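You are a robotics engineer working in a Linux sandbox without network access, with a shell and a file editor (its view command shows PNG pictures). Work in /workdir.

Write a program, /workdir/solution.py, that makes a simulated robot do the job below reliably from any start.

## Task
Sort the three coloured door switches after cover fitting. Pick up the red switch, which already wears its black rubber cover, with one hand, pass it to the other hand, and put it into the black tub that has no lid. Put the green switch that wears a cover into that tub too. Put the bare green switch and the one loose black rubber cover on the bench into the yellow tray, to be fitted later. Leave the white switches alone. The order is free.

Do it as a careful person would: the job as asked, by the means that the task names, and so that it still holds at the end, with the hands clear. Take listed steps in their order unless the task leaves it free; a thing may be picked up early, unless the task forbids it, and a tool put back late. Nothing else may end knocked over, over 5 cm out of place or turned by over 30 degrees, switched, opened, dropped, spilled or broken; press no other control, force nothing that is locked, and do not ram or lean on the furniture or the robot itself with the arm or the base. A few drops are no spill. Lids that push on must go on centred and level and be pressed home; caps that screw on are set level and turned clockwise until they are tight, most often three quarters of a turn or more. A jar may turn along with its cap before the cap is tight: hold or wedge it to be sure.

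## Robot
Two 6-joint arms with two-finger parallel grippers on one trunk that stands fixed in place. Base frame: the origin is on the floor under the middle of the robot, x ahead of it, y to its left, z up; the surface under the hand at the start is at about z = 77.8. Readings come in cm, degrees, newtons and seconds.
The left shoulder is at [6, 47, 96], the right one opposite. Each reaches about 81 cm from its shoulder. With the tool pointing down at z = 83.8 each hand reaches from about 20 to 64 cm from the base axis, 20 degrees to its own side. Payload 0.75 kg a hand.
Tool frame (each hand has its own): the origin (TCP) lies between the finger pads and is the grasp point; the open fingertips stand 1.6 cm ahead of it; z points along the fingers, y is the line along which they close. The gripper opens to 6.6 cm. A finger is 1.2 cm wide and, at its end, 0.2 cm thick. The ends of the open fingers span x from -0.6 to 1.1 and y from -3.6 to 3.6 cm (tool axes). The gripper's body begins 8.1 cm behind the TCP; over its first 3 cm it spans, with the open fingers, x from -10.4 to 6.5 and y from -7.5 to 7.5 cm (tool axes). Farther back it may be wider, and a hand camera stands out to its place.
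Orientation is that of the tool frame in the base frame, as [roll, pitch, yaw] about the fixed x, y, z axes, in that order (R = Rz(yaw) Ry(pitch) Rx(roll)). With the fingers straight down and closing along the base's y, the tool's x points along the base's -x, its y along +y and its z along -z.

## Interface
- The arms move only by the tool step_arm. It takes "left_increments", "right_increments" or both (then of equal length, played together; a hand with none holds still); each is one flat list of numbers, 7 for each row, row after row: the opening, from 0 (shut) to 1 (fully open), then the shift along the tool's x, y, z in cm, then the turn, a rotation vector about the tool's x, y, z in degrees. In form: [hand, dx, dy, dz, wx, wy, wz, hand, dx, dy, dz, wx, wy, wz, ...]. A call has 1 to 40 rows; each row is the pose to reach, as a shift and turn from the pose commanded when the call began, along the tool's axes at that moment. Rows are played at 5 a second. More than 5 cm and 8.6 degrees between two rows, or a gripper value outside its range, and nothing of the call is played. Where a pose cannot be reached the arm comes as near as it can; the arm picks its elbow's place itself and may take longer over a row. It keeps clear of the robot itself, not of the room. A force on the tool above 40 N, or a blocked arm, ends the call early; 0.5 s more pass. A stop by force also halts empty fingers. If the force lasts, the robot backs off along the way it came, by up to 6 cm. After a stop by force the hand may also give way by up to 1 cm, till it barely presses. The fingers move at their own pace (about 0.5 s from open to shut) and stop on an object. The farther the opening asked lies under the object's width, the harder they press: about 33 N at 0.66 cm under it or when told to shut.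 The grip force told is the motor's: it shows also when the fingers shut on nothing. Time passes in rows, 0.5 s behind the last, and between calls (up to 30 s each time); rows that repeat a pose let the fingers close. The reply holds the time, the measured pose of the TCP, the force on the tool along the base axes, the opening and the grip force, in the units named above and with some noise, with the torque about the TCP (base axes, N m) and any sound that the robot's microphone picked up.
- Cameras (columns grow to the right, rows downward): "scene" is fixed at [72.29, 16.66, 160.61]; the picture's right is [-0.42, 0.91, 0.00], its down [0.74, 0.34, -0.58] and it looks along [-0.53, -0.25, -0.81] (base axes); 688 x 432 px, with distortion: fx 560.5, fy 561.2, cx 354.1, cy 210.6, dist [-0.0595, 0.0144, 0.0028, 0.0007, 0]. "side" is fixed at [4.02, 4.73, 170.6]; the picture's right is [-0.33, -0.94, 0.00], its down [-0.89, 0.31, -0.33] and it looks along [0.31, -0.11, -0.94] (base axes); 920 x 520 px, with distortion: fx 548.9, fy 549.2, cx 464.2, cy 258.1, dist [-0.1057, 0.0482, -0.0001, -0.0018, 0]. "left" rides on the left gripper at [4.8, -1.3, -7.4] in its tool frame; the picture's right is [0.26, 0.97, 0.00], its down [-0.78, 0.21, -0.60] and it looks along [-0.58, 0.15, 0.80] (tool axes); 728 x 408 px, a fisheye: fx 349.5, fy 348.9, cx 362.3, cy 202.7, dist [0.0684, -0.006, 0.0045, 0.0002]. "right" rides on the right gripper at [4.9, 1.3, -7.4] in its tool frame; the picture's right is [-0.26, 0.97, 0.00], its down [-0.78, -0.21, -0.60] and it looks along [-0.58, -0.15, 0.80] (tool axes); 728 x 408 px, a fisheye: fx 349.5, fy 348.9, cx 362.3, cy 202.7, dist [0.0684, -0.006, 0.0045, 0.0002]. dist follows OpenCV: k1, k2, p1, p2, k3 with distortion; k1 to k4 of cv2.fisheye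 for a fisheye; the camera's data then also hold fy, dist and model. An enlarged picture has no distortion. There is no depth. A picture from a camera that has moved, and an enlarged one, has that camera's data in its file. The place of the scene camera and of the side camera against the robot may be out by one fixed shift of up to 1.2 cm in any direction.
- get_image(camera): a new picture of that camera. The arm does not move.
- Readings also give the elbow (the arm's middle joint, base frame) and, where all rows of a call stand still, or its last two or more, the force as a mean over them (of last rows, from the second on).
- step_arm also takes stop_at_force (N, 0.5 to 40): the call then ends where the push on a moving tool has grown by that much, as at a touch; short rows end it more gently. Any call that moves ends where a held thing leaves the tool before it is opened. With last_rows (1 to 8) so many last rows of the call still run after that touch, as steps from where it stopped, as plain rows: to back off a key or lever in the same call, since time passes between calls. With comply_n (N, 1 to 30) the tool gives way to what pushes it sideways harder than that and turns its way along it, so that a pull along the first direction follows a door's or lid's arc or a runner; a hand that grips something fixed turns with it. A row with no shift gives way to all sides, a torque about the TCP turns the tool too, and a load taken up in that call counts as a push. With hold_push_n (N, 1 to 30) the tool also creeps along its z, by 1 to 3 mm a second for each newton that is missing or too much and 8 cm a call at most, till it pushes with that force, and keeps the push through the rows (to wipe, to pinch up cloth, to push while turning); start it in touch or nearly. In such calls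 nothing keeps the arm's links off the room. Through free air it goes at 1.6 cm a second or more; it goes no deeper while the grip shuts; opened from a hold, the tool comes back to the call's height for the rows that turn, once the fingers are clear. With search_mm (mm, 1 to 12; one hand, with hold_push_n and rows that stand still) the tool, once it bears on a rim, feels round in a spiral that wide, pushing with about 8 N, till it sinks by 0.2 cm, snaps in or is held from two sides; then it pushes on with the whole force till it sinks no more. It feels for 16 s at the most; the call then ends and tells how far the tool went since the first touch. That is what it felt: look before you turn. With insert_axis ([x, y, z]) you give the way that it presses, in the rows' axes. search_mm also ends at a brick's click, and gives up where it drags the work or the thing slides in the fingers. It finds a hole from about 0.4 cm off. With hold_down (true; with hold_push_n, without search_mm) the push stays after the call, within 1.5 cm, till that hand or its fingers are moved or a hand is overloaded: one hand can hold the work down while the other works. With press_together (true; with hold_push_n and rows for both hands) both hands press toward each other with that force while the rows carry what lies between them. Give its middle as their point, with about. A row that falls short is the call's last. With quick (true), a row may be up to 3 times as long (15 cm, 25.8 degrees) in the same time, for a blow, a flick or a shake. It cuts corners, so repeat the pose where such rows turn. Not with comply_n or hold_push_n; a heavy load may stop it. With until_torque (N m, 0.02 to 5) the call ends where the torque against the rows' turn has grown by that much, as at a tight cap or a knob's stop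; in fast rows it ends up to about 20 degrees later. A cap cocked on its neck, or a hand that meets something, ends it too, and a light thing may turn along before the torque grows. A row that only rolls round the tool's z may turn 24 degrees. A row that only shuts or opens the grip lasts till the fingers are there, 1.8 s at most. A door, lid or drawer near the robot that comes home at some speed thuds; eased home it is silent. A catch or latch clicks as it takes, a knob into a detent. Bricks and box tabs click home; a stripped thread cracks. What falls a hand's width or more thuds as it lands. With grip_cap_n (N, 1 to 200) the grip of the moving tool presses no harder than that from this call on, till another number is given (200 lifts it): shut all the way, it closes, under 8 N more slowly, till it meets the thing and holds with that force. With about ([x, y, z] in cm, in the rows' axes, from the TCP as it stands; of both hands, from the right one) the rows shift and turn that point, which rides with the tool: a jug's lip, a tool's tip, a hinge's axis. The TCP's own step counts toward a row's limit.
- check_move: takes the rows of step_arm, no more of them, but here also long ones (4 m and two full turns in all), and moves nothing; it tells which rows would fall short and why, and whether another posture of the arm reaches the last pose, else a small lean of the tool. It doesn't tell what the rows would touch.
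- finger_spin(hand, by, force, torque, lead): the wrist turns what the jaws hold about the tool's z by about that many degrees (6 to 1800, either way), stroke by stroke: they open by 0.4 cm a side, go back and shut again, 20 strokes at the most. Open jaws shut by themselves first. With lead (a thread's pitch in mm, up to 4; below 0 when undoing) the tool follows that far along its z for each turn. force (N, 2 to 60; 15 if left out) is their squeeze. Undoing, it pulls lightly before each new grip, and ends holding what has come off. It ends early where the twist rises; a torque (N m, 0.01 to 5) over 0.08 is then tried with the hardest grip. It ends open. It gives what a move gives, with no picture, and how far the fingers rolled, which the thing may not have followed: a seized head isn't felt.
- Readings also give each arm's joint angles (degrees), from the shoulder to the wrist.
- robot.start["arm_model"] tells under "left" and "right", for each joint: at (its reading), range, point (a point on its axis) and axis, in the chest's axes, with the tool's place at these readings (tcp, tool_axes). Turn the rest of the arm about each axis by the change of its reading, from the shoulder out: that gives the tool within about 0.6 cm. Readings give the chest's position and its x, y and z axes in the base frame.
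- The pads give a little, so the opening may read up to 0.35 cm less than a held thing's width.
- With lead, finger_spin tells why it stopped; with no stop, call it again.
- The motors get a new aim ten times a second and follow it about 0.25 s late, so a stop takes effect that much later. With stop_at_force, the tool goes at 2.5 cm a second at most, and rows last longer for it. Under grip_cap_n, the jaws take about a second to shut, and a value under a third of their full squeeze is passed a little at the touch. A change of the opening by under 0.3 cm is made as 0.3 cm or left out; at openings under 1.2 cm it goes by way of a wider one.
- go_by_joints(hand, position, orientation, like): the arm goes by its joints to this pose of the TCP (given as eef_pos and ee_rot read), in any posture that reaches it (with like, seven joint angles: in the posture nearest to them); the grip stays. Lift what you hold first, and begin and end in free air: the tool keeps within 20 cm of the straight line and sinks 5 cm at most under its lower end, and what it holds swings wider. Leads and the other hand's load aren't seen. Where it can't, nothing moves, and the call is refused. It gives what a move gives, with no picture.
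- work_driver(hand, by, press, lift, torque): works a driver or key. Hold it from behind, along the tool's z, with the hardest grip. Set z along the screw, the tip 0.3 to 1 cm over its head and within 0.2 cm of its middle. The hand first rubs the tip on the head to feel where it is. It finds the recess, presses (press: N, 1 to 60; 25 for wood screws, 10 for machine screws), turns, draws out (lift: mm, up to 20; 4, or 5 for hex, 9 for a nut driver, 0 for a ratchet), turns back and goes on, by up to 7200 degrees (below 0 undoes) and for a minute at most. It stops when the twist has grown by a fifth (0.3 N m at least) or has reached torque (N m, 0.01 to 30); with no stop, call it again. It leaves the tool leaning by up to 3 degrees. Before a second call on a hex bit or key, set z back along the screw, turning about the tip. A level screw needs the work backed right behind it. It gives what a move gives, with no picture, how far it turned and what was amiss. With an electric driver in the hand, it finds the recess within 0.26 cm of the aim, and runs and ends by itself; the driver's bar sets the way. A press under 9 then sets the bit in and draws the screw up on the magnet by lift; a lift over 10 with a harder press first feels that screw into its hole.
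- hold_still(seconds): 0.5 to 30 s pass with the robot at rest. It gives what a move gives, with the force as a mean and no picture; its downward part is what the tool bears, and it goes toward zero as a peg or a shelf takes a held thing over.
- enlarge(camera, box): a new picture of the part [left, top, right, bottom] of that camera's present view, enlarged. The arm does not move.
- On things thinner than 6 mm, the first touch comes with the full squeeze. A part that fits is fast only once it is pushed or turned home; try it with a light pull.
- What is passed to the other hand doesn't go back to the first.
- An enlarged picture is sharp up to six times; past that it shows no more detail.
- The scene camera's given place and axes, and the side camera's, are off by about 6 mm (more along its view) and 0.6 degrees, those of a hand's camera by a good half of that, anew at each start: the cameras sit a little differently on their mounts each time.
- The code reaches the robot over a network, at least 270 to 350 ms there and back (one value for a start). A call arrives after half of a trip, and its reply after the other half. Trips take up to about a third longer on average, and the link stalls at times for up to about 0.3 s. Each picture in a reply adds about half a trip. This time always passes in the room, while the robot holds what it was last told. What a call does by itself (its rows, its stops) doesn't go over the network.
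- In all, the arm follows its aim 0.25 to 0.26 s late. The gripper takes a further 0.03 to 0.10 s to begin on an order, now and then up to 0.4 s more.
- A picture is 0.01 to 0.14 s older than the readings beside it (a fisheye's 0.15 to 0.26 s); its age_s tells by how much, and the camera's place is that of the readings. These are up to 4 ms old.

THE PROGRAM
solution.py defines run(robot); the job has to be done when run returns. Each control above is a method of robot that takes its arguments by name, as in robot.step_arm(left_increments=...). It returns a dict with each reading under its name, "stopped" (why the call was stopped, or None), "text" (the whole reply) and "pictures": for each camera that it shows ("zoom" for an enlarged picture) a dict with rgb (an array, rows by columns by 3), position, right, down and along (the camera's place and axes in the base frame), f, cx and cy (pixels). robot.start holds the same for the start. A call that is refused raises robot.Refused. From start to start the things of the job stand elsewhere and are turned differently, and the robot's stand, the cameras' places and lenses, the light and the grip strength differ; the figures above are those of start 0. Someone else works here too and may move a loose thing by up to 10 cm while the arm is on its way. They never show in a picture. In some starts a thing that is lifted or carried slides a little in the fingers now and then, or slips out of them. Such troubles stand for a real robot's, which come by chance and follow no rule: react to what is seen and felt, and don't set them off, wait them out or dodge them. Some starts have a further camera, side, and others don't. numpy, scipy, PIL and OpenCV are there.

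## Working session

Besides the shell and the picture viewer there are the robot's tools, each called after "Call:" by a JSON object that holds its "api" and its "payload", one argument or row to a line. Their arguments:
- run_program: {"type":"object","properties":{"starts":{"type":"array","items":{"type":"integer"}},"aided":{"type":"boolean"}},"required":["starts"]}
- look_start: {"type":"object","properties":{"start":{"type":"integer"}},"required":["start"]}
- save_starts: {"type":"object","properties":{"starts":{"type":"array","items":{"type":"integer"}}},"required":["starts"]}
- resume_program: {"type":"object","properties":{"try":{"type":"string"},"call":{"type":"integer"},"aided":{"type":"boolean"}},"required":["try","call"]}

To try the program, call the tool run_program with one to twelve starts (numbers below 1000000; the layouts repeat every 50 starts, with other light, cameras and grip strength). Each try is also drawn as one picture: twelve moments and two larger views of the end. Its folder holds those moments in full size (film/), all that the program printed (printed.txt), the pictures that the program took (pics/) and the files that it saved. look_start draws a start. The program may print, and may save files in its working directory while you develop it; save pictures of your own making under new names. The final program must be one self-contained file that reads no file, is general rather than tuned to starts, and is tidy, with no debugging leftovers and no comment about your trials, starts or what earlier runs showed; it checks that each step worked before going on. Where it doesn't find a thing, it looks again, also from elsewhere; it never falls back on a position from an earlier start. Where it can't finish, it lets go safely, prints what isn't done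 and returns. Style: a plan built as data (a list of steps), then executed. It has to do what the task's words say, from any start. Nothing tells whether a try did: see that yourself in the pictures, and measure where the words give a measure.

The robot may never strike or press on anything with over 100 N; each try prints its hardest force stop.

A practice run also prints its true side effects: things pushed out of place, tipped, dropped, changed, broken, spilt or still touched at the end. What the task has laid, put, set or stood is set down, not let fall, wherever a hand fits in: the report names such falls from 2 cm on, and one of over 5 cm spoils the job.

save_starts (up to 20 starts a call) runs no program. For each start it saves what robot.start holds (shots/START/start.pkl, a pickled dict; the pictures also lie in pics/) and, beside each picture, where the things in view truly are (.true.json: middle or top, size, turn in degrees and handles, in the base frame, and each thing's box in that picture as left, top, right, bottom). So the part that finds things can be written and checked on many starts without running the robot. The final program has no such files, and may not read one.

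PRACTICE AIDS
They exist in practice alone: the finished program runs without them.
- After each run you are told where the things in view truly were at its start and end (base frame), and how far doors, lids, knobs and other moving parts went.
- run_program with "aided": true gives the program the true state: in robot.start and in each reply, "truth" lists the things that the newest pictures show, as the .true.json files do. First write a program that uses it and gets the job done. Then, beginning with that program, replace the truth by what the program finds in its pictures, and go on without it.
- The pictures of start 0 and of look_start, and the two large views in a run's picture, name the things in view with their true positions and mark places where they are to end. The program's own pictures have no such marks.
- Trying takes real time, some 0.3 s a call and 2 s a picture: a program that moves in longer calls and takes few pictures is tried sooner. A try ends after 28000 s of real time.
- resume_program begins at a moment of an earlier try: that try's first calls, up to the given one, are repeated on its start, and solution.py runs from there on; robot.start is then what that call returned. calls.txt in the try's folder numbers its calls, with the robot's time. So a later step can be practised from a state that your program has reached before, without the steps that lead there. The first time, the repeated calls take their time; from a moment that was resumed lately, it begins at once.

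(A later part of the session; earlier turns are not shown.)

```bash
cd /workdir; mkdir -p dev view; cat > dev/summ.py <<'E'
import pickle, json, glob, numpy as np, os, sys
for s in sorted(int(x) for x in os.listdir('shots')):
    d=pickle.load(open(f'shots/{s}/start.pkl','rb'))
    th={}
    for f in glob.glob(f'shots/{s}/pics/*.true.json'):
        for t in json.load(open(f))['things']:
            th[(t['name'],tuple(t['centre']))]=t
    print('==',s, list(d['pictures']), d['left_eef_pos'], d['right_eef_pos'], d['chest position'], 'scene',d['pictures']['scene']['position'], d['pictures']['scene']['rgb'].shape)
    for k,t in sorted(th.items()):
        if 'size' in t: print('    ',t['name'],t['centre'],t['size'],t['yaw'],t['tilt'],t['foot_top_z'])
E
python3 dev/summ.py | head -210
```

```text
== 0 ['scene', 'right', 'left', 'side'] [27.81, 8.27, 107.69] [30.68, -17.78, 111.76] [0.03, -0.01, 95.99] scene [ 72.29  16.66 160.61] (432, 688, 3)
     green master switch [31.2, 5.6, 78.6] [4.5, 1.8, 2.8] -90.0 85 [77.6, 79.6]
     green master switch [45.1, -21.4, 78.9] [4.5, 1.8, 2.8] -90.0 90 [78.0, 79.8]
     red master switch [36.1, -23.4, 78.9] [4.5, 1.8, 2.8] -90.0 90 [78.0, 79.8]
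     rubber cover [30.0, -4.4, 78.6] [5.0, 2.2, 1.5] -90.0 0 [77.8, 79.3]
     rubber cover [34.4, -23.4, 78.9] [5.0, 2.2, 1.5] -90.0 90 [77.8, 80.0]
     rubber cover [43.4, -21.4, 78.9] [5.0, 2.2, 1.5] -90.0 90 [77.8, 80.0]
     upper black tub [45.5, -4.1, 81.1] [14.5, 18.9, 6.3] -90.0 1 [77.8, 84.3]
     yellow rework tray [32.0, 19.4, 80.0] [17.0, 12.0, 4.5] 5.0 0 [77.8, 82.3]
== 1 ['scene', 'right', 'left', 'side'] [30.96, 17.23, 105.63] [33.69, -10.79, 102.64] [-0.0, 0.0, 96.01] scene [ 93.38  28.1  141.05] (432, 688, 3)
     bare door switch [58.3, -22.1, 78.8] [4.5, 1.8, 2.8] 70.0 85 [77.8, 79.8]
     bare door switch [59.9, -23.7, 80.8] [4.5, 1.8, 2.8] 90.0 161 [79.0, 82.6]
     bare door switch [61.2, -19.7, 78.8] [4.5, 1.8, 2.8] -75.0 85 [77.8, 79.8]
     green master switch [31.2, 15.6, 78.6] [4.5, 1.8, 2.8] -90.0 85 [77.6, 79.6]
     green master switch [45.1, -11.4, 78.9] [4.5, 1.8, 2.8] -90.0 90 [78.0, 79.8]
     red master switch [36.1, -13.4, 78.9] [4.5, 1.8, 2.8] -90.0 90 [78.0, 79.8]
     rubber cover [30.0, 5.6, 78.6] [5.0, 2.2, 1.5] -90.0 0 [77.8, 79.3]
     rubber cover [34.4, -13.4, 78.9] [5.0, 2.2, 1.5] -90.0 90 [77.8, 80.0]
     rubber cover [43.4, -11.4, 78.9] [5.0, 2.2, 1.5] -90.0 90 [77.8, 80.0]
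     upper black tub [45.5, 5.9, 81.1] [14.5, 18.9, 6.3] -90.0 1 [77.8, 84.3]
     yellow rework tray [45.1, 29.5, 80.2] [17.0, 12.0, 4.5] 112.0 1 [77.8, 82.5]
== 2 ['scene', 'right', 'left', 'side'] [35.61, 22.02, 102.71] [35.0, -5.51, 102.53] [-0.01, -0.01, 96.0] scene [ 83.33   2.56 155.27] (432, 688, 3)
     bare door switch [58.3, -22.1, 78.8] [4.5, 1.8, 2.8] 70.0 85 [77.8, 79.8]
     bare door switch [59.9, -23.8, 80.8] [4.5, 1.8, 2.8] 90.0 161 [79.0, 82.6]
     bare door switch [61.2, -19.7, 78.8] [4.5, 1.8, 2.8] -75.0 85 [77.8, 79.8]
     bare door switch [62.0, -21.5, 80.1] [4.5, 1.8, 2.8] 102.0 110 [78.0, 82.2]
     green master switch [31.2, 15.6, 78.6] [4.5, 1.8, 2.8] -90.0 85 [77.6, 79.6]
     green master switch [45.1, -11.4, 78.9] [4.5, 1.8, 2.8] -90.0 90 [78.0, 79.8]
     red master switch [36.1, -13.4, 78.9] [4.5, 1.8, 2.8] -90.0 90 [78.0, 79.8]
     rubber cover [30.0, 5.6, 78.6] [5.0, 2.2, 1.5] -90.0 0 [77.8, 79.3]
     rubber cover [34.4, -13.4, 78.9] [5.0, 2.2, 1.5] -90.0 90 [77.8, 80.0]
     rubber cover [43.4, -11.4, 78.9] [5.0, 2.2, 1.5] -90.0 90 [77.8, 80.0]
     upper black tub [45.5, 5.9, 81.1] [14.5, 18.9, 6.3] -90.0 1 [77.8, 84.3]
     yellow rework tray [43.3, 34.2, 80.2] [17.0, 12.0, 4.5] 10.0 1 [77.8, 82.5]
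== 3 ['scene', 'right', 'left', 'side'] [27.29, 10.0, 109.89] [32.79, -13.34, 102.69] [-0.0, -0.0, 96.0] scene [ 71.35 -14.84 160.06] (432, 688, 3)
     bare door switch [58.3, -27.1, 78.8] [4.5, 1.8, 2.8] 70.0 85 [77.8, 79.8]
     bare door switch [59.9, -28.7, 80.8] [4.5, 1.8, 2.8] 90.0 161 [79.0, 82.6]
     bare door switch [61.2, -24.7, 78.8] [4.5, 1.8, 2.8] -75.0 85 [77.8, 79.8]
     bare door switch [62.0, -26.5, 80.1] [4.5, 1.8, 2.8] 102.0 110 [78.0, 82.2]
     green master switch [31.2, 10.6, 78.6] [4.5, 1.8, 2.8] -90.0 85 [77.6, 79.6]
     green master switch [45.1, -16.4, 78.9] [4.5, 1.8, 2.8] -90.0 90 [78.0, 79.8]
     red master switch [36.1, -18.4, 78.9] [4.5, 1.8, 2.8] -90.0 90 [78.0, 79.8]
     rubber cover [30.0, 0.6, 78.6] [5.0, 2.2, 1.5] -90.0 0 [77.8, 79.3]
     rubber cover [34.4, -18.4, 78.9] [5.0, 2.2, 1.5] -90.0 90 [77.8, 80.0]
     rubber cover [43.4, -16.4, 78.9] [5.0, 2.2, 1.5] -90.0 90 [77.8, 80.0]
     upper black tub [45.5, 0.9, 81.1] [14.5, 18.9, 6.3] -90.0 1 [77.8, 84.3]
     yellow rework tray [44.3, 21.1, 80.2] [17.0, 12.0, 4.5] -103.0 1 [77.8, 82.5]
== 4 ['scene', 'right', 'left', 'side'] [28.18, 6.82, 104.78] [26.51, -11.7, 108.35] [-0.01, 0.0, 96.0] scene [ 52.32 103.11 154.64] (432, 688, 3)
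     green master switch [31.2, 5.6, 78.6] [4.5, 1.8, 2.8] -90.0 85 [77.6, 79.6]
     green master switch [45.1, -21.4, 78.9] [4.5, 1.8, 2.8] -90.0 90 [78.0, 79.8]
     red master switch [36.1, -23.4, 78.9] [4.5, 1.8, 2.8] -90.0 90 [78.0, 79.8]
     rubber cover [30.0, -4.4, 78.6] [5.0, 2.2, 1.5] -90.0 0 [77.8, 79.3]
     rubber cover [34.4, -23.4, 78.9] [5.0, 2.2, 1.5] -90.0 90 [77.8, 80.0]
     rubber cover [43.4, -21.4, 78.9] [5.0, 2.2, 1.5] -90.0 90 [77.8, 80.0]
     upper black tub [45.5, -4.1, 81.1] [14.5, 18.9, 6.3] -90.0 1 [77.8, 84.3]
     yellow rework tray [39.8, 24.8, 80.0] [17.0, 12.0, 4.5] -52.0 0 [77.8, 82.3]
== 5 ['scene', 'right', 'left', 'side'] [36.68, 20.1, 102.75] [27.28, -9.87, 106.12] [-0.02, -0.02, 96.0] scene [ 67.61 -40.58 151.73] (432, 688, 3)
     bare door switch [70.3, 4.0, 78.8] [4.5, 1.8, 2.8] 7.0 85 [77.8, 79.8]
     green master switch [36.2, 10.6, 78.6] [4.5, 1.8, 2.8] -90.0 85 [77.6, 79.6]
     green master switch [50.1, -16.4, 78.9] [4.5, 1.8, 2.8] -90.0 90 [78.0, 79.8]
     red master switch [41.1, -18.4, 78.9] [4.5, 1.8, 2.8] -90.0 90 [78.0, 79.8]
     rubber cover [35.0, 0.6, 78.6] [5.0, 2.2, 1.5] -90.0 0 [77.8, 79.3]
     rubber cover [39.4, -18.4, 78.9] [5.0, 2.2, 1.5] -90.0 90 [77.8, 80.0]
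     rubber cover [48.4, -16.4, 78.9] [5.0, 2.2, 1.5] -90.0 90 [77.8, 80.0]
     rubber cover [69.8, 38.9, 79.2] [5.0, 2.2, 1.5] -140.0 79 [78.0, 80.5]
     upper black tub [50.5, 0.9, 81.1] [14.5, 18.9, 6.3] -90.0 1 [77.8, 84.3]
     yellow rework tray [44.5, 28.6, 80.0] [17.0, 12.0, 4.5] -148.0 0 [77.8, 82.3]
== 6 ['scene', 'right', 'left', 'side'] [32.17, 14.92, 104.88] [32.81, -13.29, 102.71] [0.0, 0.0, 96.01] scene [ 76.97  53.86 188.9 ] (432, 688, 3)
     bare door switch [58.3, -27.1, 78.8] [4.5, 1.8, 2.8] 70.0 85 [77.8, 79.8]
     bare door switch [59.9, -28.7, 80.8] [4.5, 1.8, 2.8] 90.0 161 [79.0, 82.6]
     bare door switch [61.2, -24.7, 78.8] [4.5, 1.8, 2.8] -75.0 85 [77.8, 79.8]
     bare door switch [62.0, -26.5, 80.1] [4.5, 1.8, 2.8] 102.0 110 [78.0, 82.2]
     green master switch [31.2, 10.6, 78.6] [4.5, 1.8, 2.8] -90.0 85 [77.6, 79.6]
     green master switch [45.1, -16.4, 78.9] [4.5, 1.8, 2.8] -90.0 90 [78.0, 79.8]
     red master switch [36.1, -18.4, 78.9] [4.5, 1.8, 2.8] -90.0 90 [78.0, 79.8]
     rubber cover [30.0, 0.6, 78.6] [5.0, 2.2, 1.5] -90.0 0 [77.8, 79.3]
     rubber cover [34.4, -18.4, 78.9] [5.0, 2.2, 1.5] -90.0 90 [77.8, 80.0]
     rubber cover [43.4, -16.4, 78.9] [5.0, 2.2, 1.5] -90.0 90 [77.8, 80.0]
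     upper black tub [45.5, 0.9, 81.1] [14.5, 18.9, 6.3] -90.0 1 [77.8, 84.3]
     yellow rework tray [36.5, 25.6, 80.0] [17.0, 12.0, 4.5] -9.0 0 [77.8, 82.3]
== 7 ['scene', 'right', 'left', 'side'] [33.24, 12.25, 102.66] [33.84, -10.34, 102.63] [-0.0, -0.0, 96.0] scene [ 97.65  31.04 137.84] (432, 688, 3)
     bare door switch [58.3, -27.1, 78.8] [4.5, 1.8, 2.8] 70.0 85 [77.8, 79.8]
     bare door switch [59.9, -28.7, 80.8] [4.5, 1.8, 2.8] 90.0 161 [79.0, 82.6]
     bare door switch [61.2, -24.7, 78.8] [4.5, 1.8, 2.8] -75.0 85 [77.8, 79.8]
     bare door switch [63.1, -23.3, 79.6] [4.5, 1.8, 2.8] 132.0 82 [77.3, 81.9]
     green master switch [31.2, 10.6, 78.6] [4.5, 1.8, 2.8] -90.0 85 [77.6, 79.6]
     green master switch [45.1, -16.4, 78.9] [4.5, 1.8, 2.8] -90.0 90 [78.0, 79.8]
     red master switch [36.1, -18.4, 78.9] [4.5, 1.8, 2.8] -90.0 90 [78.0, 79.8]
     rubber cover [30.0, 0.6, 78.6] [5.0, 2.2, 1.5] -90.0 0 [77.8, 79.3]
     rubber cover [34.4, -18.4, 78.9] [5.0, 2.2, 1.5] -90.0 90 [77.8, 80.0]
     rubber cover [43.4, -16.4, 78.9] [5.0, 2.2, 1.5] -90.0 90 [77.8, 80.0]
     upper black tub [45.5, 0.9, 81.1] [14.5, 18.9, 6.3] -90.0 1 [77.8, 84.3]
     yellow rework tray [41.3, 31.3, 80.0] [17.0, 12.0, 4.5] -66.0 0 [77.8, 82.3]
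== 8 ['scene', 'right', 'left', 'side'] [33.56, 24.99, 110.71] [34.56, -7.69, 102.62] [0.01, 0.02, 96.01] scene [ 31.64  74.86 142.98] (432, 688, 3)
     bare door switch [58.3, -22.1, 78.8] [4.5, 1.8, 2.8] 70.0 85 [77.8, 79.8]
     bare door switch [59.9, -23.7, 80.8] [4.5, 1.8, 2.8] 90.0 161 [79.0, 82.6]
     bare door switch [61.2, -19.7, 78.8] [4.5, 1.8, 2.8] -75.0 85 [77.8, 79.8]
     green master switch [31.2, 15.6, 78.6] [4.5, 1.8, 2.8] -90.0 85 [77.6, 79.6]
     green master switch [45.1, -11.4, 78.9] [4.5, 1.8, 2.8] -90.0 90 [78.0, 79.8]
     red master switch [36.1, -13.4, 78.9] [4.5, 1.8, 2.8] -90.0 90 [78.0, 79.8]
     rubber cover [30.0, 5.6, 78.6] [5.0, 2.2, 1.5] -90.0 0 [77.8, 79.3]
     rubber cover [34.4, -13.4, 78.9] [5.0, 2.2, 1.5] -90.0 90 [77.8, 80.0]
     rubber cover [43.4, -11.4, 78.9] [5.0, 2.2, 1.5] -90.0 90 [77.8, 80.0]
     upper black tub [45.5, 5.9, 81.1] [14.5, 18.9, 6.3] -90.0 1 [77.8, 84.3]
     yellow rework tray [40.2, 29.9, 80.0] [17.0, 12.0, 4.5] -24.0 0 [77.8, 82.3]
== 9 ['scene', 'right', 'left', 'side'] [31.53, 16.26, 110.61] [32.65, -13.62, 102.73] [0.01, -0.0, 95.99] scene [ 72.29 -39.87 144.9 ] (432, 688, 3)
     bare door switch [58.3, -27.1, 78.8] [4.5, 1.8, 2.8] 70.0 85 [77.8, 79.8]
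     bare door switch [59.9, -28.7, 80.8] [4.5, 1.8, 2.8] 90.0 161 [79.0, 82.6]
     bare door switch [61.2, -24.7, 78.8] [4.5, 1.8, 2.8] -75.0 85 [77.8, 79.8]
     green master switch [31.2, 10.6, 78.6] [4.5, 1.8, 2.8] -90.0 85 [77.6, 79.6]
     green master switch [45.1, -16.4, 78.9] [4.5, 1.8, 2.8] -90.0 90 [78.0, 79.8]
     red master switch [36.1, -18.4, 78.9] [4.5, 1.8, 2.8] -90.0 90 [78.0, 79.8]
     rubber cover [30.0, 0.6, 78.6] [5.0, 2.2, 1.5] -90.0 0 [77.8, 79.3]
     rubber cover [34.4, -18.4, 78.9] [5.0, 2.2, 1.5] -90.0 90 [77.8, 80.0]
     rubber cover [43.4, -16.4, 78.9] [5.0, 2.2, 1.5] -90.0 90 [77.8, 80.0]
     upper black tub [45.5, 0.9, 81.1] [14.5, 18.9, 6.3] -90.0 1 [77.8, 84.3]
     yellow rework tray [43.8, 28.2, 80.2] [17.0, 12.0, 4.5] -173.0 1 [77.8, 82.5]
== 10 ['scene', 'right', 'left', 'side'] [29.34, 19.8, 110.58] [28.53, -5.03, 108.69] [-0.0, -0.0, 96.0] scene [ 83.95  -9.88 150.81] (432, 688, 3)
     green master switch [31.2, 15.6, 78.6] [4.5, 1.8, 2.8] -90.0 85 [77.6, 79.6]
     green master switch [45.1, -11.4, 78.9] [4.5, 1.8, 2.8] -90.0 90 [78.0, 79.8]
     red master switch [36.1, -13.4, 78.9] [4.5, 1.8, 2.8] -90.0 90 [78.0, 79.8]
     rubber cover [30.0, 5.6, 78.6] [5.0, 2.2, 1.5] -90.0 0 [77.8, 79.3]
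     rubber cover [34.4, -13.4, 78.9] [5.0, 2.2, 1.5] -90.0 90 [77.8, 80.0]
     rubber cover [43.4, -11.4, 78.9] [5.0, 2.2, 1.5] -90.0 90 [77.8, 80.0]
     upper black tub [45.5, 5.9, 81.1] [14.5, 18.9, 6.3] -90.0 1 [77.8, 84.3]
     yellow rework tray [40.0, 30.4, 80.0] [17.0, 12.0, 4.5] 39.0 0 [77.8, 82.3]
== 11 ['scene', 'right', 'left', 'side'] [37.07, 19.38, 102.65] [31.96, -15.17, 102.72] [-0.02, 0.0, 96.0] scene [ 70.42 -42.85 143.53] (432, 688, 3)
     bare door switch [58.3, -27.1, 78.8] [4.5, 1.8, 2.8] 70.0 85 [77.8, 79.8]
     bare door switch [59.9, -28.7, 80.8] [4.5, 1.8, 2.8] 90.0 161 [79.0, 82.6]
     green master switch [31.2, 10.6, 78.6] [4.5, 1.8, 2.8] -90.0 85 [77.6, 79.6]
     green master switch [45.1, -16.4, 78.9] [4.5, 1.8, 2.8] -90.0 90 [78.0, 79.8]
     red master switch [36.1, -18.4, 78.9] [4.5, 1.8, 2.8] -90.0 90 [78.0, 79.8]
     rubber cover [30.0, 0.6, 78.6] [5.0, 2.2, 1.5] -90.0 0 [77.8, 79.3]
     rubber cover [34.4, -18.4, 78.9] [5.0, 2.2, 1.5] -90.0 90 [77.8, 80.0]
     rubber cover [43.4, -16.4, 78.9] [5.0, 2.2, 1.5] -90.0 90 [77.8, 80.0]
     upper black tub [45.5, 0.9, 81.1] [14.5, 18.9, 6.3] -90.0 1 [77.8, 84.3]
     yellow rework tray [41.3, 27.4, 80.0] [17.0, 12.0, 4.5] 23.0 0 [77.8, 82.3]
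== 12 ['scene', 'right', 'left', 'side'] [30.5, 18.02, 110.06] [26.38, -12.14, 107.9] [0.01, -0.0, 96.0] scene [ 87.93  -1.97 152.58] (432, 688, 3)
     green master switch [31.2, 10.6, 78.6] [4.5, 1.8, 2.8] -90.0 85 [77.6, 79.6]
     green master switch [45.1, -16.4, 78.9] [4.5, 1.8, 2.8] -90.0 90 [78.0, 79.8]
     red master switch [36.1, -18.4, 78.9] [4.5, 1.8, 2.8] -90.0 90 [78.0, 79.8]
     rubber cover [30.0, 0.6, 78.6] [5.0, 2.2, 1.5] -90.0 0 [77.8, 79.3]
     rubber cover [34.4, -18.4, 78.9] [5.0, 2.2, 1.5] -90.0 90 [77.8, 80.0]
     rubber cover [43.4, -16.4, 78.9] [5.0, 2.2, 1.5] -90.0 90 [77.8, 80.0]
     upper black tub [45.5, 0.9, 81.1] [14.5, 18.9, 6.3] -90.0 1 [77.8, 84.3]
     yellow rework tray [35.4, 29.8, 80.0] [17.0, 12.0, 4.5] -75.0 0 [77.8, 82.3]
== 13 ['scene', 'right', 'left', 'side'] [26.81, 11.17, 107.39] [32.26, -14.61, 102.76] [0.01, 0.0, 95.99] scene [ 76.31 -41.39 144.45] (432, 688, 3)
     bare door switch [60.4, -36.8, 79.8] [4.5, 1.8, 2.8] -52.0 140 [77.7, 81.9]
     bare door switch [63.3, -27.1, 78.8] [4.5, 1.8, 2.8] 70.0 85 [77.8, 79.8]
     bare door switch [63.7, -31.7, 78.8] [4.5, 1.8, 2.8] 75.0 85 [77.8, 79.8]
     bare door switch [64.9, -28.7, 80.8] [4.5, 1.8, 2.8] 90.0 161 [79.0, 82.6]
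     bare door switch [66.2, -24.7, 78.8] [4.5, 1.8, 2.8] -75.0 85 [77.8, 79.8]
     green master switch [36.2, 10.6, 78.6] [4.5, 1.8, 2.8] -90.0 85 [77.6, 79.6]
     green master switch [50.1, -16.4, 78.9] [4.5, 1.8, 2.8] -90.0 90 [78.0, 79.8]
     red master switch [41.1, -18.4, 78.9] [4.5, 1.8, 2.8] -90.0 90 [78.0, 79.8]
     rubber cover [35.0, 0.6, 78.6] [5.0, 2.2, 1.5] -90.0 0 [77.8, 79.3]
     rubber cover [39.4, -18.4, 78.9] [5.0, 2.2, 1.5] -90.0 90 [77.8, 80.0]
     rubber cover [48.4, -16.4, 78.9] [5.0, 2.2, 1.5] -90.0 90 [77.8, 80.0]
     upper black tub [50.5, 0.9, 81.1] [14.5, 18.9, 6.3] -90.0 1 [77.8, 84.3]
     yellow rework tray [38.0, 27.1, 80.0] [17.0, 12.0, 4.5] 118.0 0 [77.8, 82.3]
== 14 ['scene', 'right', 'left', 'side'] [27.99, 7.69, 106.02] [29.15, -20.16, 111.49] [0.01, 0.01, 95.99] scene [ 68.63  39.35 154.55] (432, 688, 3)
     green master switch [31.2, 5.6, 78.6] [4.5, 1.8, 2.8] -90.0 85 [77.6, 79.6]
     green master switch [45.1, -21.4, 78.9] [4.5, 1.8, 2.8] -90.0 90 [78.0, 79.8]
     red master switch [36.1, -23.4, 78.9] [4.5, 1.8, 2.8] -90.0 90 [78.0, 79.8]
     rubber cover [30.0, -4.4, 78.6] [5.0, 2.2, 1.5] -90.0 0 [77.8, 79.3]
     rubber cover [34.4, -23.4, 78.9] [5.0, 2.2, 1.5] -90.0 90 [77.8, 80.0]
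     rubber cover [43.4, -21.4, 78.9] [5.0, 2.2, 1.5] -90.0 90 [77.8, 80.0]
     upper black tub [45.5, -4.1, 81.1] [14.5, 18.9, 6.3] -90.0 1 [77.8, 84.3]
     yellow rework tray [41.9, 19.8, 80.0] [17.0, 12.0, 4.5] -94.0 0 [77.8, 82.3]
== 15 ['scene', 'right', 'left', 'side'] [31.02, 17.14, 109.04] [27.08, -10.36, 106.9] [0.02, 0.02, 95.99] scene [ 77.44  -2.06 161.23] (432, 688, 3)
     green master switch [31.2, 10.6, 78.6] [4.5, 1.8, 2.8] -90.0 85 [77.6, 79.6]
     green master switch [45.1, -16.4, 78.9] [4.5, 1.8, 2.8] -90.0 90 [78.0, 79.8]
     red master switch [36.1, -18.4, 78.9] [4.5, 1.8, 2.8] -90.0 90 [78.0, 79.8]
     rubber cover [30.0, 0.6, 78.6] [5.0, 2.2, 1.5] -90.0 0 [77.8, 79.3]
     rubber cover [34.4, -18.4, 78.9] [5.0, 2.2, 1.5] -90.0 90 [77.8, 80.0]
     rubber cover [43.4, -16.4, 78.9] [5.0, 2.2, 1.5] -90.0 90 [77.8, 80.0]
     upper black tub [45.5, 0.9, 81.1] [14.5, 18.9, 6.3] -90.0 1 [77.8, 84.3]
     yellow rework tray [35.3, 27.6, 80.0] [17.0, 12.0, 4.5] 63.0 0 [77.8, 82.3]
== 16 ['scene', 'right', 'left', 'side'] [43.73, 29.07, 102.66] [28.3, -6.58, 108.83] [0.0, 0.01, 96.01] scene [ 84.14  15.49 154.9 ] (432, 688, 3)
     bare door switch [65.3, 9.0, 78.8] [4.5, 1.8, 2.8] 7.0 85 [77.8, 79.8]
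     covered door switch [63.8, 45.2, 78.9] [4.5, 1.8, 2.8] -140.0 79 [77.8, 80.0]
     covered door switch [63.8, 47.7, 79.9] [4.5, 1.8, 2.8] -165.0 122 [78.4, 81.4]
     green master switch [31.2, 15.6, 78.6] [4.5, 1.8, 2.8] -90.0 85 [77.6, 79.6]
     green master switch [45.1, -11.4, 78.9] [4.5, 1.8, 2.8] -90.0 90 [78.0, 79.8]
     red master switch [36.1, -13.4, 78.9] [4.5, 1.8, 2.8] -90.0 90 [78.0, 79.8]
     rubber cover [30.0, 5.6, 78.6] [5.0, 2.2, 1.5] -90.0 0 [77.8, 79.3]
     rubber cover [34.4, -13.4, 78.9] [5.0, 2.2, 1.5] -90.0 90 [77.8, 80.0]
     rubber cover [43.4, -11.4, 78.9] [5.0, 2.2, 1.5] -90.0 90 [77.8, 80.0]
     rubber cover [63.5, 49.1, 79.0] [5.0, 2.2, 1.5] -165.0 122 [77.6, 80.4]
     rubber cover [64.9, 43.9, 79.2] [5.0, 2.2, 1.5] -140.0 79 [78.0, 80.5]
     upper black tub [45.5, 5.9, 81.1] [14.5, 18.9, 6.3] -90.0 1 [77.8, 84.3]
     yellow rework tray [33.3, 30.4, 80.0] [17.0, 12.0, 4.5] -135.0 0 [77.8, 82.3]
== 17 ['scene', 'right', 'left', 'side'] [33.17, 12.49, 102.67] [31.65, -15.82, 102.71] [0.01, -0.02, 96.0] scene [ 96.58  -3.26 138.89] (432, 688, 3)
     bare door switch [58.3, -32.1, 78.8] [4.5, 1.8, 2.8] 70.0 85 [77.8, 79.8]
     bare door switch [59.9, -33.7, 80.8] [4.5, 1.8, 2.8] 90.0 161 [79.0, 82.6]
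     bare door switch [61.2, -29.7, 78.8] [4.5, 1.8, 2.8] -75.0 85 [77.8, 79.8]
     green master switch [31.2, 5.6, 78.6] [4.5, 1.8, 2.8] -90.0 85 [77.6, 79.6]
     green master switch [45.1, -21.4, 78.9] [4.5, 1.8, 2.8] -90.0 90 [78.0, 79.8]
     red master switch [36.1, -23.4, 78.9] [4.5, 1.8, 2.8] -90.0 90 [78.0, 79.8]
     rubber cover [30.0, -4.4, 78.6] [5.0, 2.2, 1.5] -90.0 0 [77.8, 79.3]
     rubber cover [34.4, -23.4, 78.9] [5.0, 2.2, 1.5] -90.0 90 [77.8, 80.0]
     rubber cover [43.4, -21.4, 78.9] [5.0, 2.2, 1.5] -90.0 90 [77.8, 80.0]
     upper black tub [45.5, -4.1, 81.1] [14.5, 18.9, 6.3] -90.0 1 [77.8, 84.3]
     yellow rework tray [44.1, 20.2, 80.2] [17.0, 12.0, 4.5] -19.0 1 [77.8, 82.5]
== 18 ['scene', 'right', 'left', 'side'] [34.17, 9.44, 102.6] [34.29, -23.99, 107.08] [0.02, 0.02, 96.02] scene [ 89.74  -5.34 148.62] (432, 688, 3)
     bare door switch [58.3, -32.1, 78.8] [4.5, 1.8, 2.8] 70.0 85 [77.8, 79.8]
     bare door switch [59.9, -33.8, 80.8] [4.5, 1.8, 2.8] 90.0 161 [79.0, 82.6]
     green master switch [31.2, 5.6, 78.6] [4.5, 1.8, 2.8] -90.0 85 [77.6, 79.6]
     green master switch [45.1, -21.4, 78.9] [4.5, 1.8, 2.8] -90.0 90 [78.0, 79.8]
     red master switch [36.1, -23.4, 78.9] [4.5, 1.8, 2.8] -90.0 90 [78.0, 79.8]Traceback (most recent call last):
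  File "/workdir/dev/summ.py", line 10, in <module>
    if 'size' in t: print('    ',t['name'],t['centre'],t['size'],t['yaw'],t['tilt'],t['foot_top_z'])
                    ~~~~~^^^^^^^^^^^^^^^^^^^^^^^^^^^^^^^^^^^^^^^^^^^^^^^^^^^^^^^^^^^^^^^^^^^^^^^^^^^
BrokenPipeError: [Errno 32] Broken pipe
```

```bash
cd /workdir; cat > dev/summ.py <<'E'
import pickle, json, glob, numpy as np, os, sys
for s in sorted(int(x) for x in os.listdir('shots')):
    d=pickle.load(open(f'shots/{s}/start.pkl','rb'))
    th={}
    for f in glob.glob(f'shots/{s}/pics/*.true.json'):
        for t in json.load(open(f))['things']:
            th[(t['name'],tuple(t['centre']))]=t
    out=[]
    for k,t in sorted(th.items()):
        if 'size' in t and ('master' in k[0] or 'tub' in k[0] or 'tray' in k[0] or (k[0]=='rubber cover' and t['tilt']<5)): out.append(f"{t['name'][:3]}{t['centre'][:2]}/{t['yaw']:.0f}")
    print(s,len(d['pictures']),d['pictures']['scene']['position'].round(),d['pictures']['side']['position'].round() if 'side' in d['pictures'] else '',' '.join(out))
E
python3 dev/summ.py
python3 - <<'E'
import pickle, numpy as np, cv2
for g in range(2):
    ims=[]
    for s in range(g*12,g*12+12):
        d=pickle.load(open(f'/workdir/shots/{s}/start.pkl','rb'))
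        im=d['pictures']['scene']['rgb'][...,::-1].copy()
        im=cv2.resize(im,(600,377)); cv2.putText(im,str(s),(5,25),0,0.9,(0,0,255),2)
        ims.append(im)
    cv2.imwrite(f'/workdir/view/scenes{g}.png',np.vstack([np.hstack(ims[i*3:i*3+3]) for i in range(4)]))
E
```

```text
0 4 [ 72.  17. 161.] [  4.   5. 171.] gre[31.2, 5.6]/-90 gre[45.1, -21.4]/-90 red[36.1, -23.4]/-90 rub[30.0, -4.4]/-90 upp[45.5, -4.1]/-90 yel[32.0, 19.4]/5
1 4 [ 93.  28. 141.] [ 48.   9. 174.] gre[31.2, 15.6]/-90 gre[45.1, -11.4]/-90 red[36.1, -13.4]/-90 rub[30.0, 5.6]/-90 upp[45.5, 5.9]/-90 yel[45.1, 29.5]/112
2 4 [ 83.   3. 155.] [ 24.  30. 174.] gre[31.2, 15.6]/-90 gre[45.1, -11.4]/-90 red[36.1, -13.4]/-90 rub[30.0, 5.6]/-90 upp[45.5, 5.9]/-90 yel[43.3, 34.2]/10
3 4 [ 71. -15. 160.] [ 60.  29. 203.] gre[31.2, 10.6]/-90 gre[45.1, -16.4]/-90 red[36.1, -18.4]/-90 rub[30.0, 0.6]/-90 upp[45.5, 0.9]/-90 yel[44.3, 21.1]/-103
4 4 [ 52. 103. 155.] [ 60. -26. 205.] gre[31.2, 5.6]/-90 gre[45.1, -21.4]/-90 red[36.1, -23.4]/-90 rub[30.0, -4.4]/-90 upp[45.5, -4.1]/-90 yel[39.8, 24.8]/-52
5 4 [ 68. -41. 152.] [ 50.  25. 175.] gre[36.2, 10.6]/-90 gre[50.1, -16.4]/-90 red[41.1, -18.4]/-90 rub[35.0, 0.6]/-90 upp[50.5, 0.9]/-90 yel[44.5, 28.6]/-148
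6 4 [ 77.  54. 189.] [ 67. -18. 202.] gre[31.2, 10.6]/-90 gre[45.1, -16.4]/-90 red[36.1, -18.4]/-90 rub[30.0, 0.6]/-90 upp[45.5, 0.9]/-90 yel[36.5, 25.6]/-9
7 4 [ 98.  31. 138.] [ 58. -18. 207.] gre[31.2, 10.6]/-90 gre[45.1, -16.4]/-90 red[36.1, -18.4]/-90 rub[30.0, 0.6]/-90 upp[45.5, 0.9]/-90 yel[41.3, 31.3]/-66
8 4 [ 32.  75. 143.] [ 48. -10. 207.] gre[31.2, 15.6]/-90 gre[45.1, -11.4]/-90 red[36.1, -13.4]/-90 rub[30.0, 5.6]/-90 upp[45.5, 5.9]/-90 yel[40.2, 29.9]/-24
9 4 [ 72. -40. 145.] [ 14. -36. 202.] gre[31.2, 10.6]/-90 gre[45.1, -16.4]/-90 red[36.1, -18.4]/-90 rub[30.0, 0.6]/-90 upp[45.5, 0.9]/-90 yel[43.8, 28.2]/-173
10 4 [ 84. -10. 151.] [ 57.  -1. 207.] gre[31.2, 15.6]/-90 gre[45.1, -11.4]/-90 red[36.1, -13.4]/-90 rub[30.0, 5.6]/-90 upp[45.5, 5.9]/-90 yel[40.0, 30.4]/39
11 4 [ 70. -43. 144.] [ 40.  17. 211.] gre[31.2, 10.6]/-90 gre[45.1, -16.4]/-90 red[36.1, -18.4]/-90 rub[30.0, 0.6]/-90 upp[45.5, 0.9]/-90 yel[41.3, 27.4]/23
12 4 [ 88.  -2. 153.] [ 46.  -2. 212.] gre[31.2, 10.6]/-90 gre[45.1, -16.4]/-90 red[36.1, -18.4]/-90 rub[30.0, 0.6]/-90 upp[45.5, 0.9]/-90 yel[35.4, 29.8]/-75
13 4 [ 76. -41. 144.] [ 49.  24. 211.] gre[36.2, 10.6]/-90 gre[50.1, -16.4]/-90 red[41.1, -18.4]/-90 rub[35.0, 0.6]/-90 upp[50.5, 0.9]/-90 yel[38.0, 27.1]/118
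14 4 [ 69.  39. 155.] [ 64. -17. 204.] gre[31.2, 5.6]/-90 gre[45.1, -21.4]/-90 red[36.1, -23.4]/-90 rub[30.0, -4.4]/-90 upp[45.5, -4.1]/-90 yel[41.9, 19.8]/-94
15 4 [ 77.  -2. 161.] [ 38.  -6. 211.] gre[31.2, 10.6]/-90 gre[45.1, -16.4]/-90 red[36.1, -18.4]/-90 rub[30.0, 0.6]/-90 upp[45.5, 0.9]/-90 yel[35.3, 27.6]/63
16 4 [ 84.  15. 155.] [ 17.  37. 171.] gre[31.2, 15.6]/-90 gre[45.1, -11.4]/-90 red[36.1, -13.4]/-90 rub[30.0, 5.6]/-90 upp[45.5, 5.9]/-90 yel[33.3, 30.4]/-135
17 4 [ 97.  -3. 139.] [ 51. -18. 207.] gre[31.2, 5.6]/-90 gre[45.1, -21.4]/-90 red[36.1, -23.4]/-90 rub[30.0, -4.4]/-90 upp[45.5, -4.1]/-90 yel[44.1, 20.2]/-19
18 4 [ 90.  -5. 149.] [ -3.   0. 207.] gre[31.2, 5.6]/-90 gre[45.1, -21.4]/-90 red[36.1, -23.4]/-90 rub[30.0, -4.4]/-90 upp[45.5, -4.1]/-90 yel[36.3, 19.4]/131
19 4 [ 88.  -5. 153.] [ 73.  27. 205.] gre[31.2, 10.6]/-90 gre[45.1, -16.4]/-90 red[36.1, -18.4]/-90 rub[30.0, 0.6]/-90 upp[45.5, 0.9]/-90 yel[43.5, 32.3]/60
20 4 [109.  28. 183.] [ 51.   5. 212.] gre[31.2, 15.6]/-90 gre[45.1, -11.4]/-90 red[36.1, -13.4]/-90 rub[30.0, 5.6]/-90 upp[45.5, 5.9]/-90 yel[44.2, 37.6]/133
21 4 [ 64. -40. 150.] [ 72.  22. 202.] gre[31.2, 10.6]/-90 gre[45.1, -16.4]/-90 red[36.1, -18.4]/-90 rub[30.0, 0.6]/-90 upp[45.5, 0.9]/-90 yel[44.9, 24.9]/86
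22 4 [ 90.  19. 145.] [ 69.   9. 203.] gre[31.2, 10.6]/-90 gre[45.1, -16.4]/-90 red[36.1, -18.4]/-90 rub[30.0, 0.6]/-90 upp[45.5, 0.9]/-90 yel[38.8, 23.4]/-173
23 4 [ 91.   9. 147.] [ 34.  11. 176.] gre[31.2, 10.6]/-90 gre[45.1, -16.4]/-90 red[36.1, -18.4]/-90 rub[30.0, 0.6]/-90 upp[45.5, 0.9]/-90 yel[43.9, 24.5]/-37
24 4 [ 86.   1. 152.] [ 32.  34. 171.] gre[31.2, 10.6]/-90 gre[45.1, -16.4]/-90 red[36.1, -18.4]/-90 rub[30.0, 0.6]/-90 upp[45.5, 0.9]/-90 yel[40.0, 23.9]/23
25 4 [ 67. -50. 138.] [ 47.  -4. 212.] gre[31.2, 10.6]/-90 gre[45.1, -16.4]/-90 red[36.1, -18.4]/-90 rub[30.0, 0.6]/-90 upp[45.5, 0.9]/-90 yel[39.1, 30.9]/49
26 4 [ 90. -32. 139.] [ 55.  -7. 210.] gre[31.2, 5.6]/-90 gre[45.1, -21.4]/-90 red[36.1, -23.4]/-90 rub[30.0, -4.4]/-90 upp[45.5, -4.1]/-90 yel[42.2, 25.9]/-82
27 4 [ 88.  50. 137.] [ 57.  -0. 173.] gre[36.2, 10.6]/-90 gre[50.1, -16.4]/-90 red[41.1, -18.4]/-90 rub[35.0, 0.6]/-90 upp[50.5, 0.9]/-90 yel[41.8, 26.7]/22
28 4 [ 78. -32. 152.] [ 38.   4. 178.] gre[31.2, 5.6]/-90 gre[45.1, -21.4]/-90 red[36.1, -23.4]/-90 rub[30.0, -4.4]/-90 upp[45.5, -4.1]/-90 yel[41.9, 25.7]/-80
29 4 [ 97.  24. 138.] [ 35.  -3. 178.] gre[31.2, 5.6]/-90 gre[45.1, -21.4]/-90 red[36.1, -23.4]/-90 rub[30.0, -4.4]/-90 upp[45.5, -4.1]/-90 yel[43.0, 25.3]/-108
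30 4 [ -4. -41. 154.] [ 58.  23. 206.] gre[31.2, 5.6]/-90 gre[45.1, -21.4]/-90 red[36.1, -23.4]/-90 rub[30.0, -4.4]/-90 upp[45.5, -4.1]/-90 yel[34.8, 19.0]/-101
31 4 [ 77.  56. 140.] [ 17.  20. 175.] gre[31.2, 10.6]/-90 gre[45.1, -16.4]/-90 red[36.1, -18.4]/-90 rub[30.0, 0.6]/-90 upp[45.5, 0.9]/-90 yel[42.8, 29.3]/5
32 4 [ 72.  62. 139.] [ 48.  14. 174.] gre[31.2, 15.6]/-90 gre[45.1, -11.4]/-90 red[36.1, -13.4]/-90 rub[30.0, 5.6]/-90 upp[45.5, 5.9]/-90 yel[40.8, 31.4]/8
33 4 [ 81. -38. 191.] [ 31. -12. 175.] gre[31.2, 5.6]/-90 gre[45.1, -21.4]/-90 red[36.1, -23.4]/-90 rub[30.0, -4.4]/-90 upp[45.5, -4.1]/-90 yel[44.7, 22.1]/-2
34 4 [ 91.  42. 140.] [ 15.  20. 211.] gre[31.2, 15.6]/-90 gre[45.1, -11.4]/-90 red[36.1, -13.4]/-90 rub[30.0, 5.6]/-90 upp[45.5, 5.9]/-90 yel[41.0, 32.7]/147
35 4 [ 73.  28. 158.] [ 45. -15. 207.] gre[31.2, 10.6]/-90 gre[45.1, -16.4]/-90 red[36.1, -18.4]/-90 rub[30.0, 0.6]/-90 upp[45.5, 0.9]/-90 yel[34.1, 22.7]/19
36 4 [ 89.  -4. 152.] [ 25.  28. 214.] gre[31.2, 10.6]/-90 gre[45.1, -16.4]/-90 red[36.1, -18.4]/-90 rub[30.0, 0.6]/-90 upp[45.5, 0.9]/-90 yel[44.5, 33.4]/-129
37 4 [ 83. -10. 153.] [ 20.  17. 177.] gre[31.2, 15.6]/-90 gre[45.1, -11.4]/-90 red[36.1, -13.4]/-90 rub[30.0, 5.6]/-90 upp[45.5, 5.9]/-90 yel[37.2, 35.1]/14
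38 4 [118.   5. 177.] [ 55.  28. 209.] gre[36.2, 10.6]/-90 gre[50.1, -16.4]/-90 red[41.1, -18.4]/-90 rub[35.0, 0.6]/-90 upp[50.5, 0.9]/-90 yel[41.3, 28.9]/-92
39 4 [ 72.  50. 156.] [  2.  -2. 171.] gre[31.2, 15.6]/-90 gre[45.1, -11.4]/-90 red[36.1, -13.4]/-90 rub[30.0, 5.6]/-90 upp[45.5, 5.9]/-90 yel[37.5, 35.6]/21
```

View /workdir/view/scenes0.png

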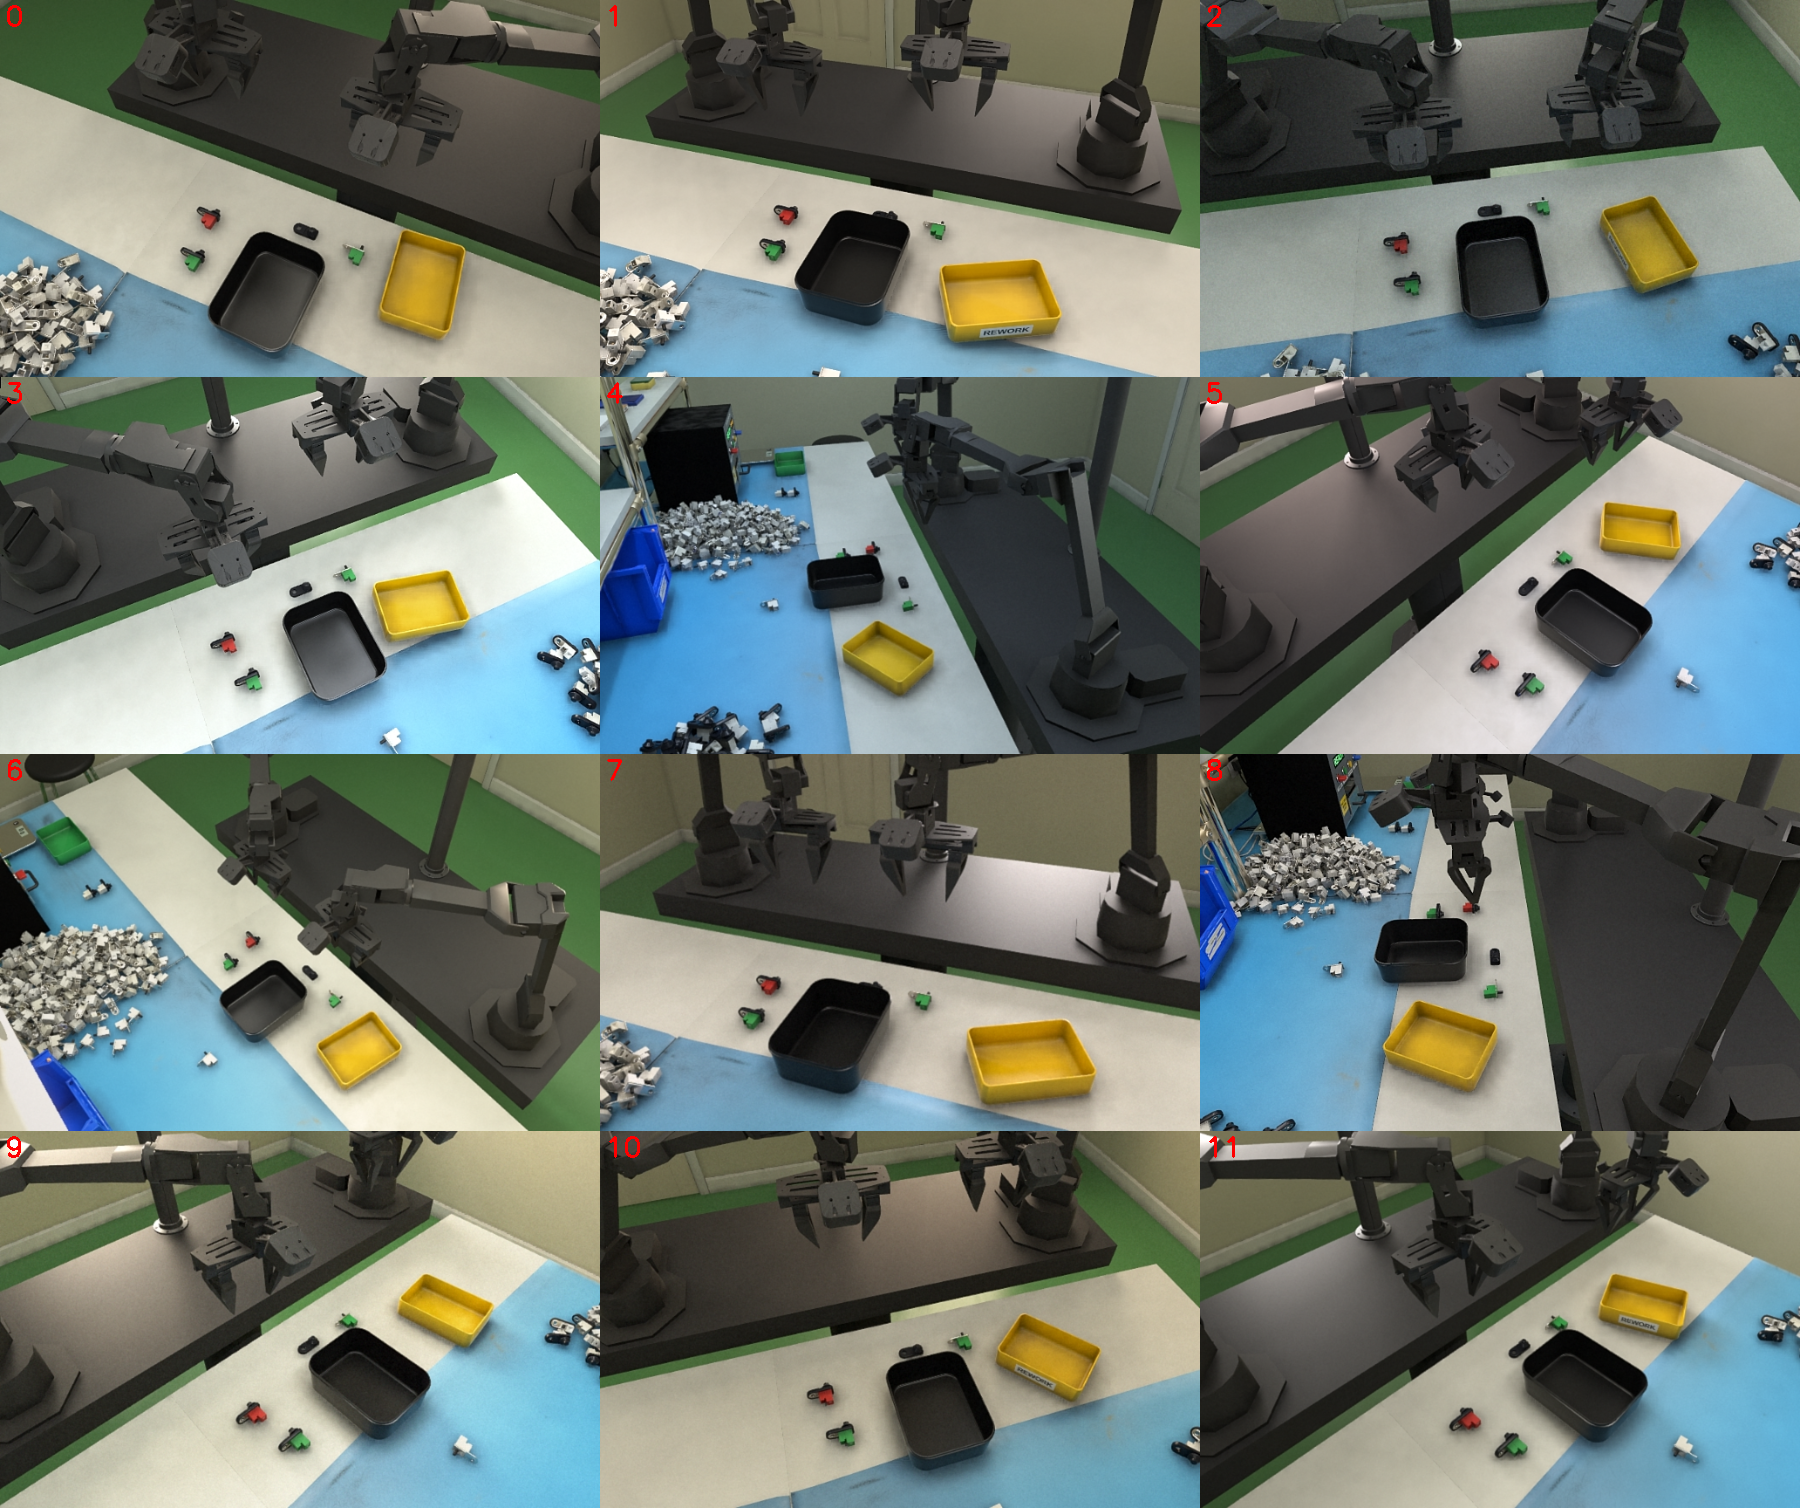

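```bash
cd /workdir; cat > dev/base.py <<'E'
import numpy as np, cv2, pickle, time
from scipy.spatial.transform import Rotation as Rot

def pose_of(r, hand):
    return np.array(r[hand+'_eef_pos'],float), Rot.from_euler('xyz', r[hand+'_ee_rot'], degrees=True).as_matrix()
def down(yaw=0., pitch=0.):
    return Rot.from_euler('z',yaw,degrees=True).as_matrix() @ Rot.from_euler('y',pitch,degrees=True).as_matrix() @ np.diag([-1.,1,-1])
class Bot:
    def __init__(s, robot):
        s.robot=robot; s.r=robot.start; s.grip={'left':1.,'right':1.}; s.log=[]
    def rec(s,tag,r):
        s.log.append((tag,r)); s.r=r if 'left_eef_pos' in r else s.r
        return r
    def rows(s,hand,p,R,step=3.,turn=6.,hold=0):
        p0,R0=pose_of(s.r,hand)
        d=R0.T@(np.array(p,float)-p0); w=np.degrees(Rot.from_matrix(R0.T@R).as_rotvec())
        n=int(max(1,np.ceil(np.linalg.norm(d)/step),np.ceil(np.linalg.norm(w)/turn)))
        out=[]
        for i in list(range(1,n+1))+[n]*hold:
            out+= [s.grip[hand]]+list(d*i/n)+list(w*i/n)
        return [float(x) for x in out]
    def move(s,hand,p,R,step=3.,turn=6.,hold=0,**kw):
        r=s.robot.step_arm(**{hand+'_increments':s.rows(hand,p,R,step,turn,hold)},**kw)
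        s.rec('move',r)
        p1,R1=pose_of(r,hand)
        print(f"t={r['clock']} {hand} to {np.round(p,2)} err {np.round(p1-p,2)} rot {np.round(np.degrees(Rot.from_matrix(R1@R.T).as_rotvec()),1)} F {r[hand+'_ft_force']} w {r[hand+'_gripper_width']} stop {r['stopped']} pics {list(r.get('pictures',{}))}")
        return r
    def setgrip(s,hand,g,n=4,**kw):
        s.grip[hand]=g
        r=s.rec('grip',s.robot.step_arm(**{hand+'_increments':[g,0,0,0,0,0,0]*n},**kw))
        print('grip',hand,g,r[hand+'_gripper_width'],r[hand+'_grasp_force'],r['stopped'])
        return r
    def pic(s,cam):
        return s.rec('pic_'+cam,s.robot.get_image(camera=cam))
    def save(s):
        pickle.dump(s.log,open('log.pkl','wb'))
E
cat dev/base.py > solution.py; cat >> solution.py <<'E'
def run(robot):
    b=Bot(robot); b.rec('start',robot.start)
    print(robot.start['truth'])
    try:
        for z in (100,92,86):
            b.move('right',[36,-23.4,z],down())
            b.move('right',[36,-23.4,z],down())
            r=b.pic('right')
        print(r['text'], r.keys())
        r=b.rec('zoom',robot.enlarge(camera='right',box=[250,20,480,200]))
        print(r['text'], r.keys(), {k:(v if k!='rgb' else v.shape) for k,v in r['pictures']['zoom'].items()})
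        for z in (100,92,86):
            b.move('left',[31,5.6,z],down())
            b.move('left',[31,5.6,z],down())
            r=b.pic('left')
        r=b.rec('zoom',robot.enlarge(camera='left',box=[250,20,480,200]))
        b.rec('zoom',robot.enlarge(camera='scene',box=[190,220,300,320]))
        b.move('left',[31,5.6,100],down())
        b.move('right',[36,-23.4,100],down())
        b.setgrip('left',0.5); b.pic('left')
        b.setgrip('left',0.); b.pic('left')
        b.rec('zoom',robot.enlarge(camera='scene',box=[320,230,430,320]))
    finally:
        b.save()
E
```

```text
(no output)
```

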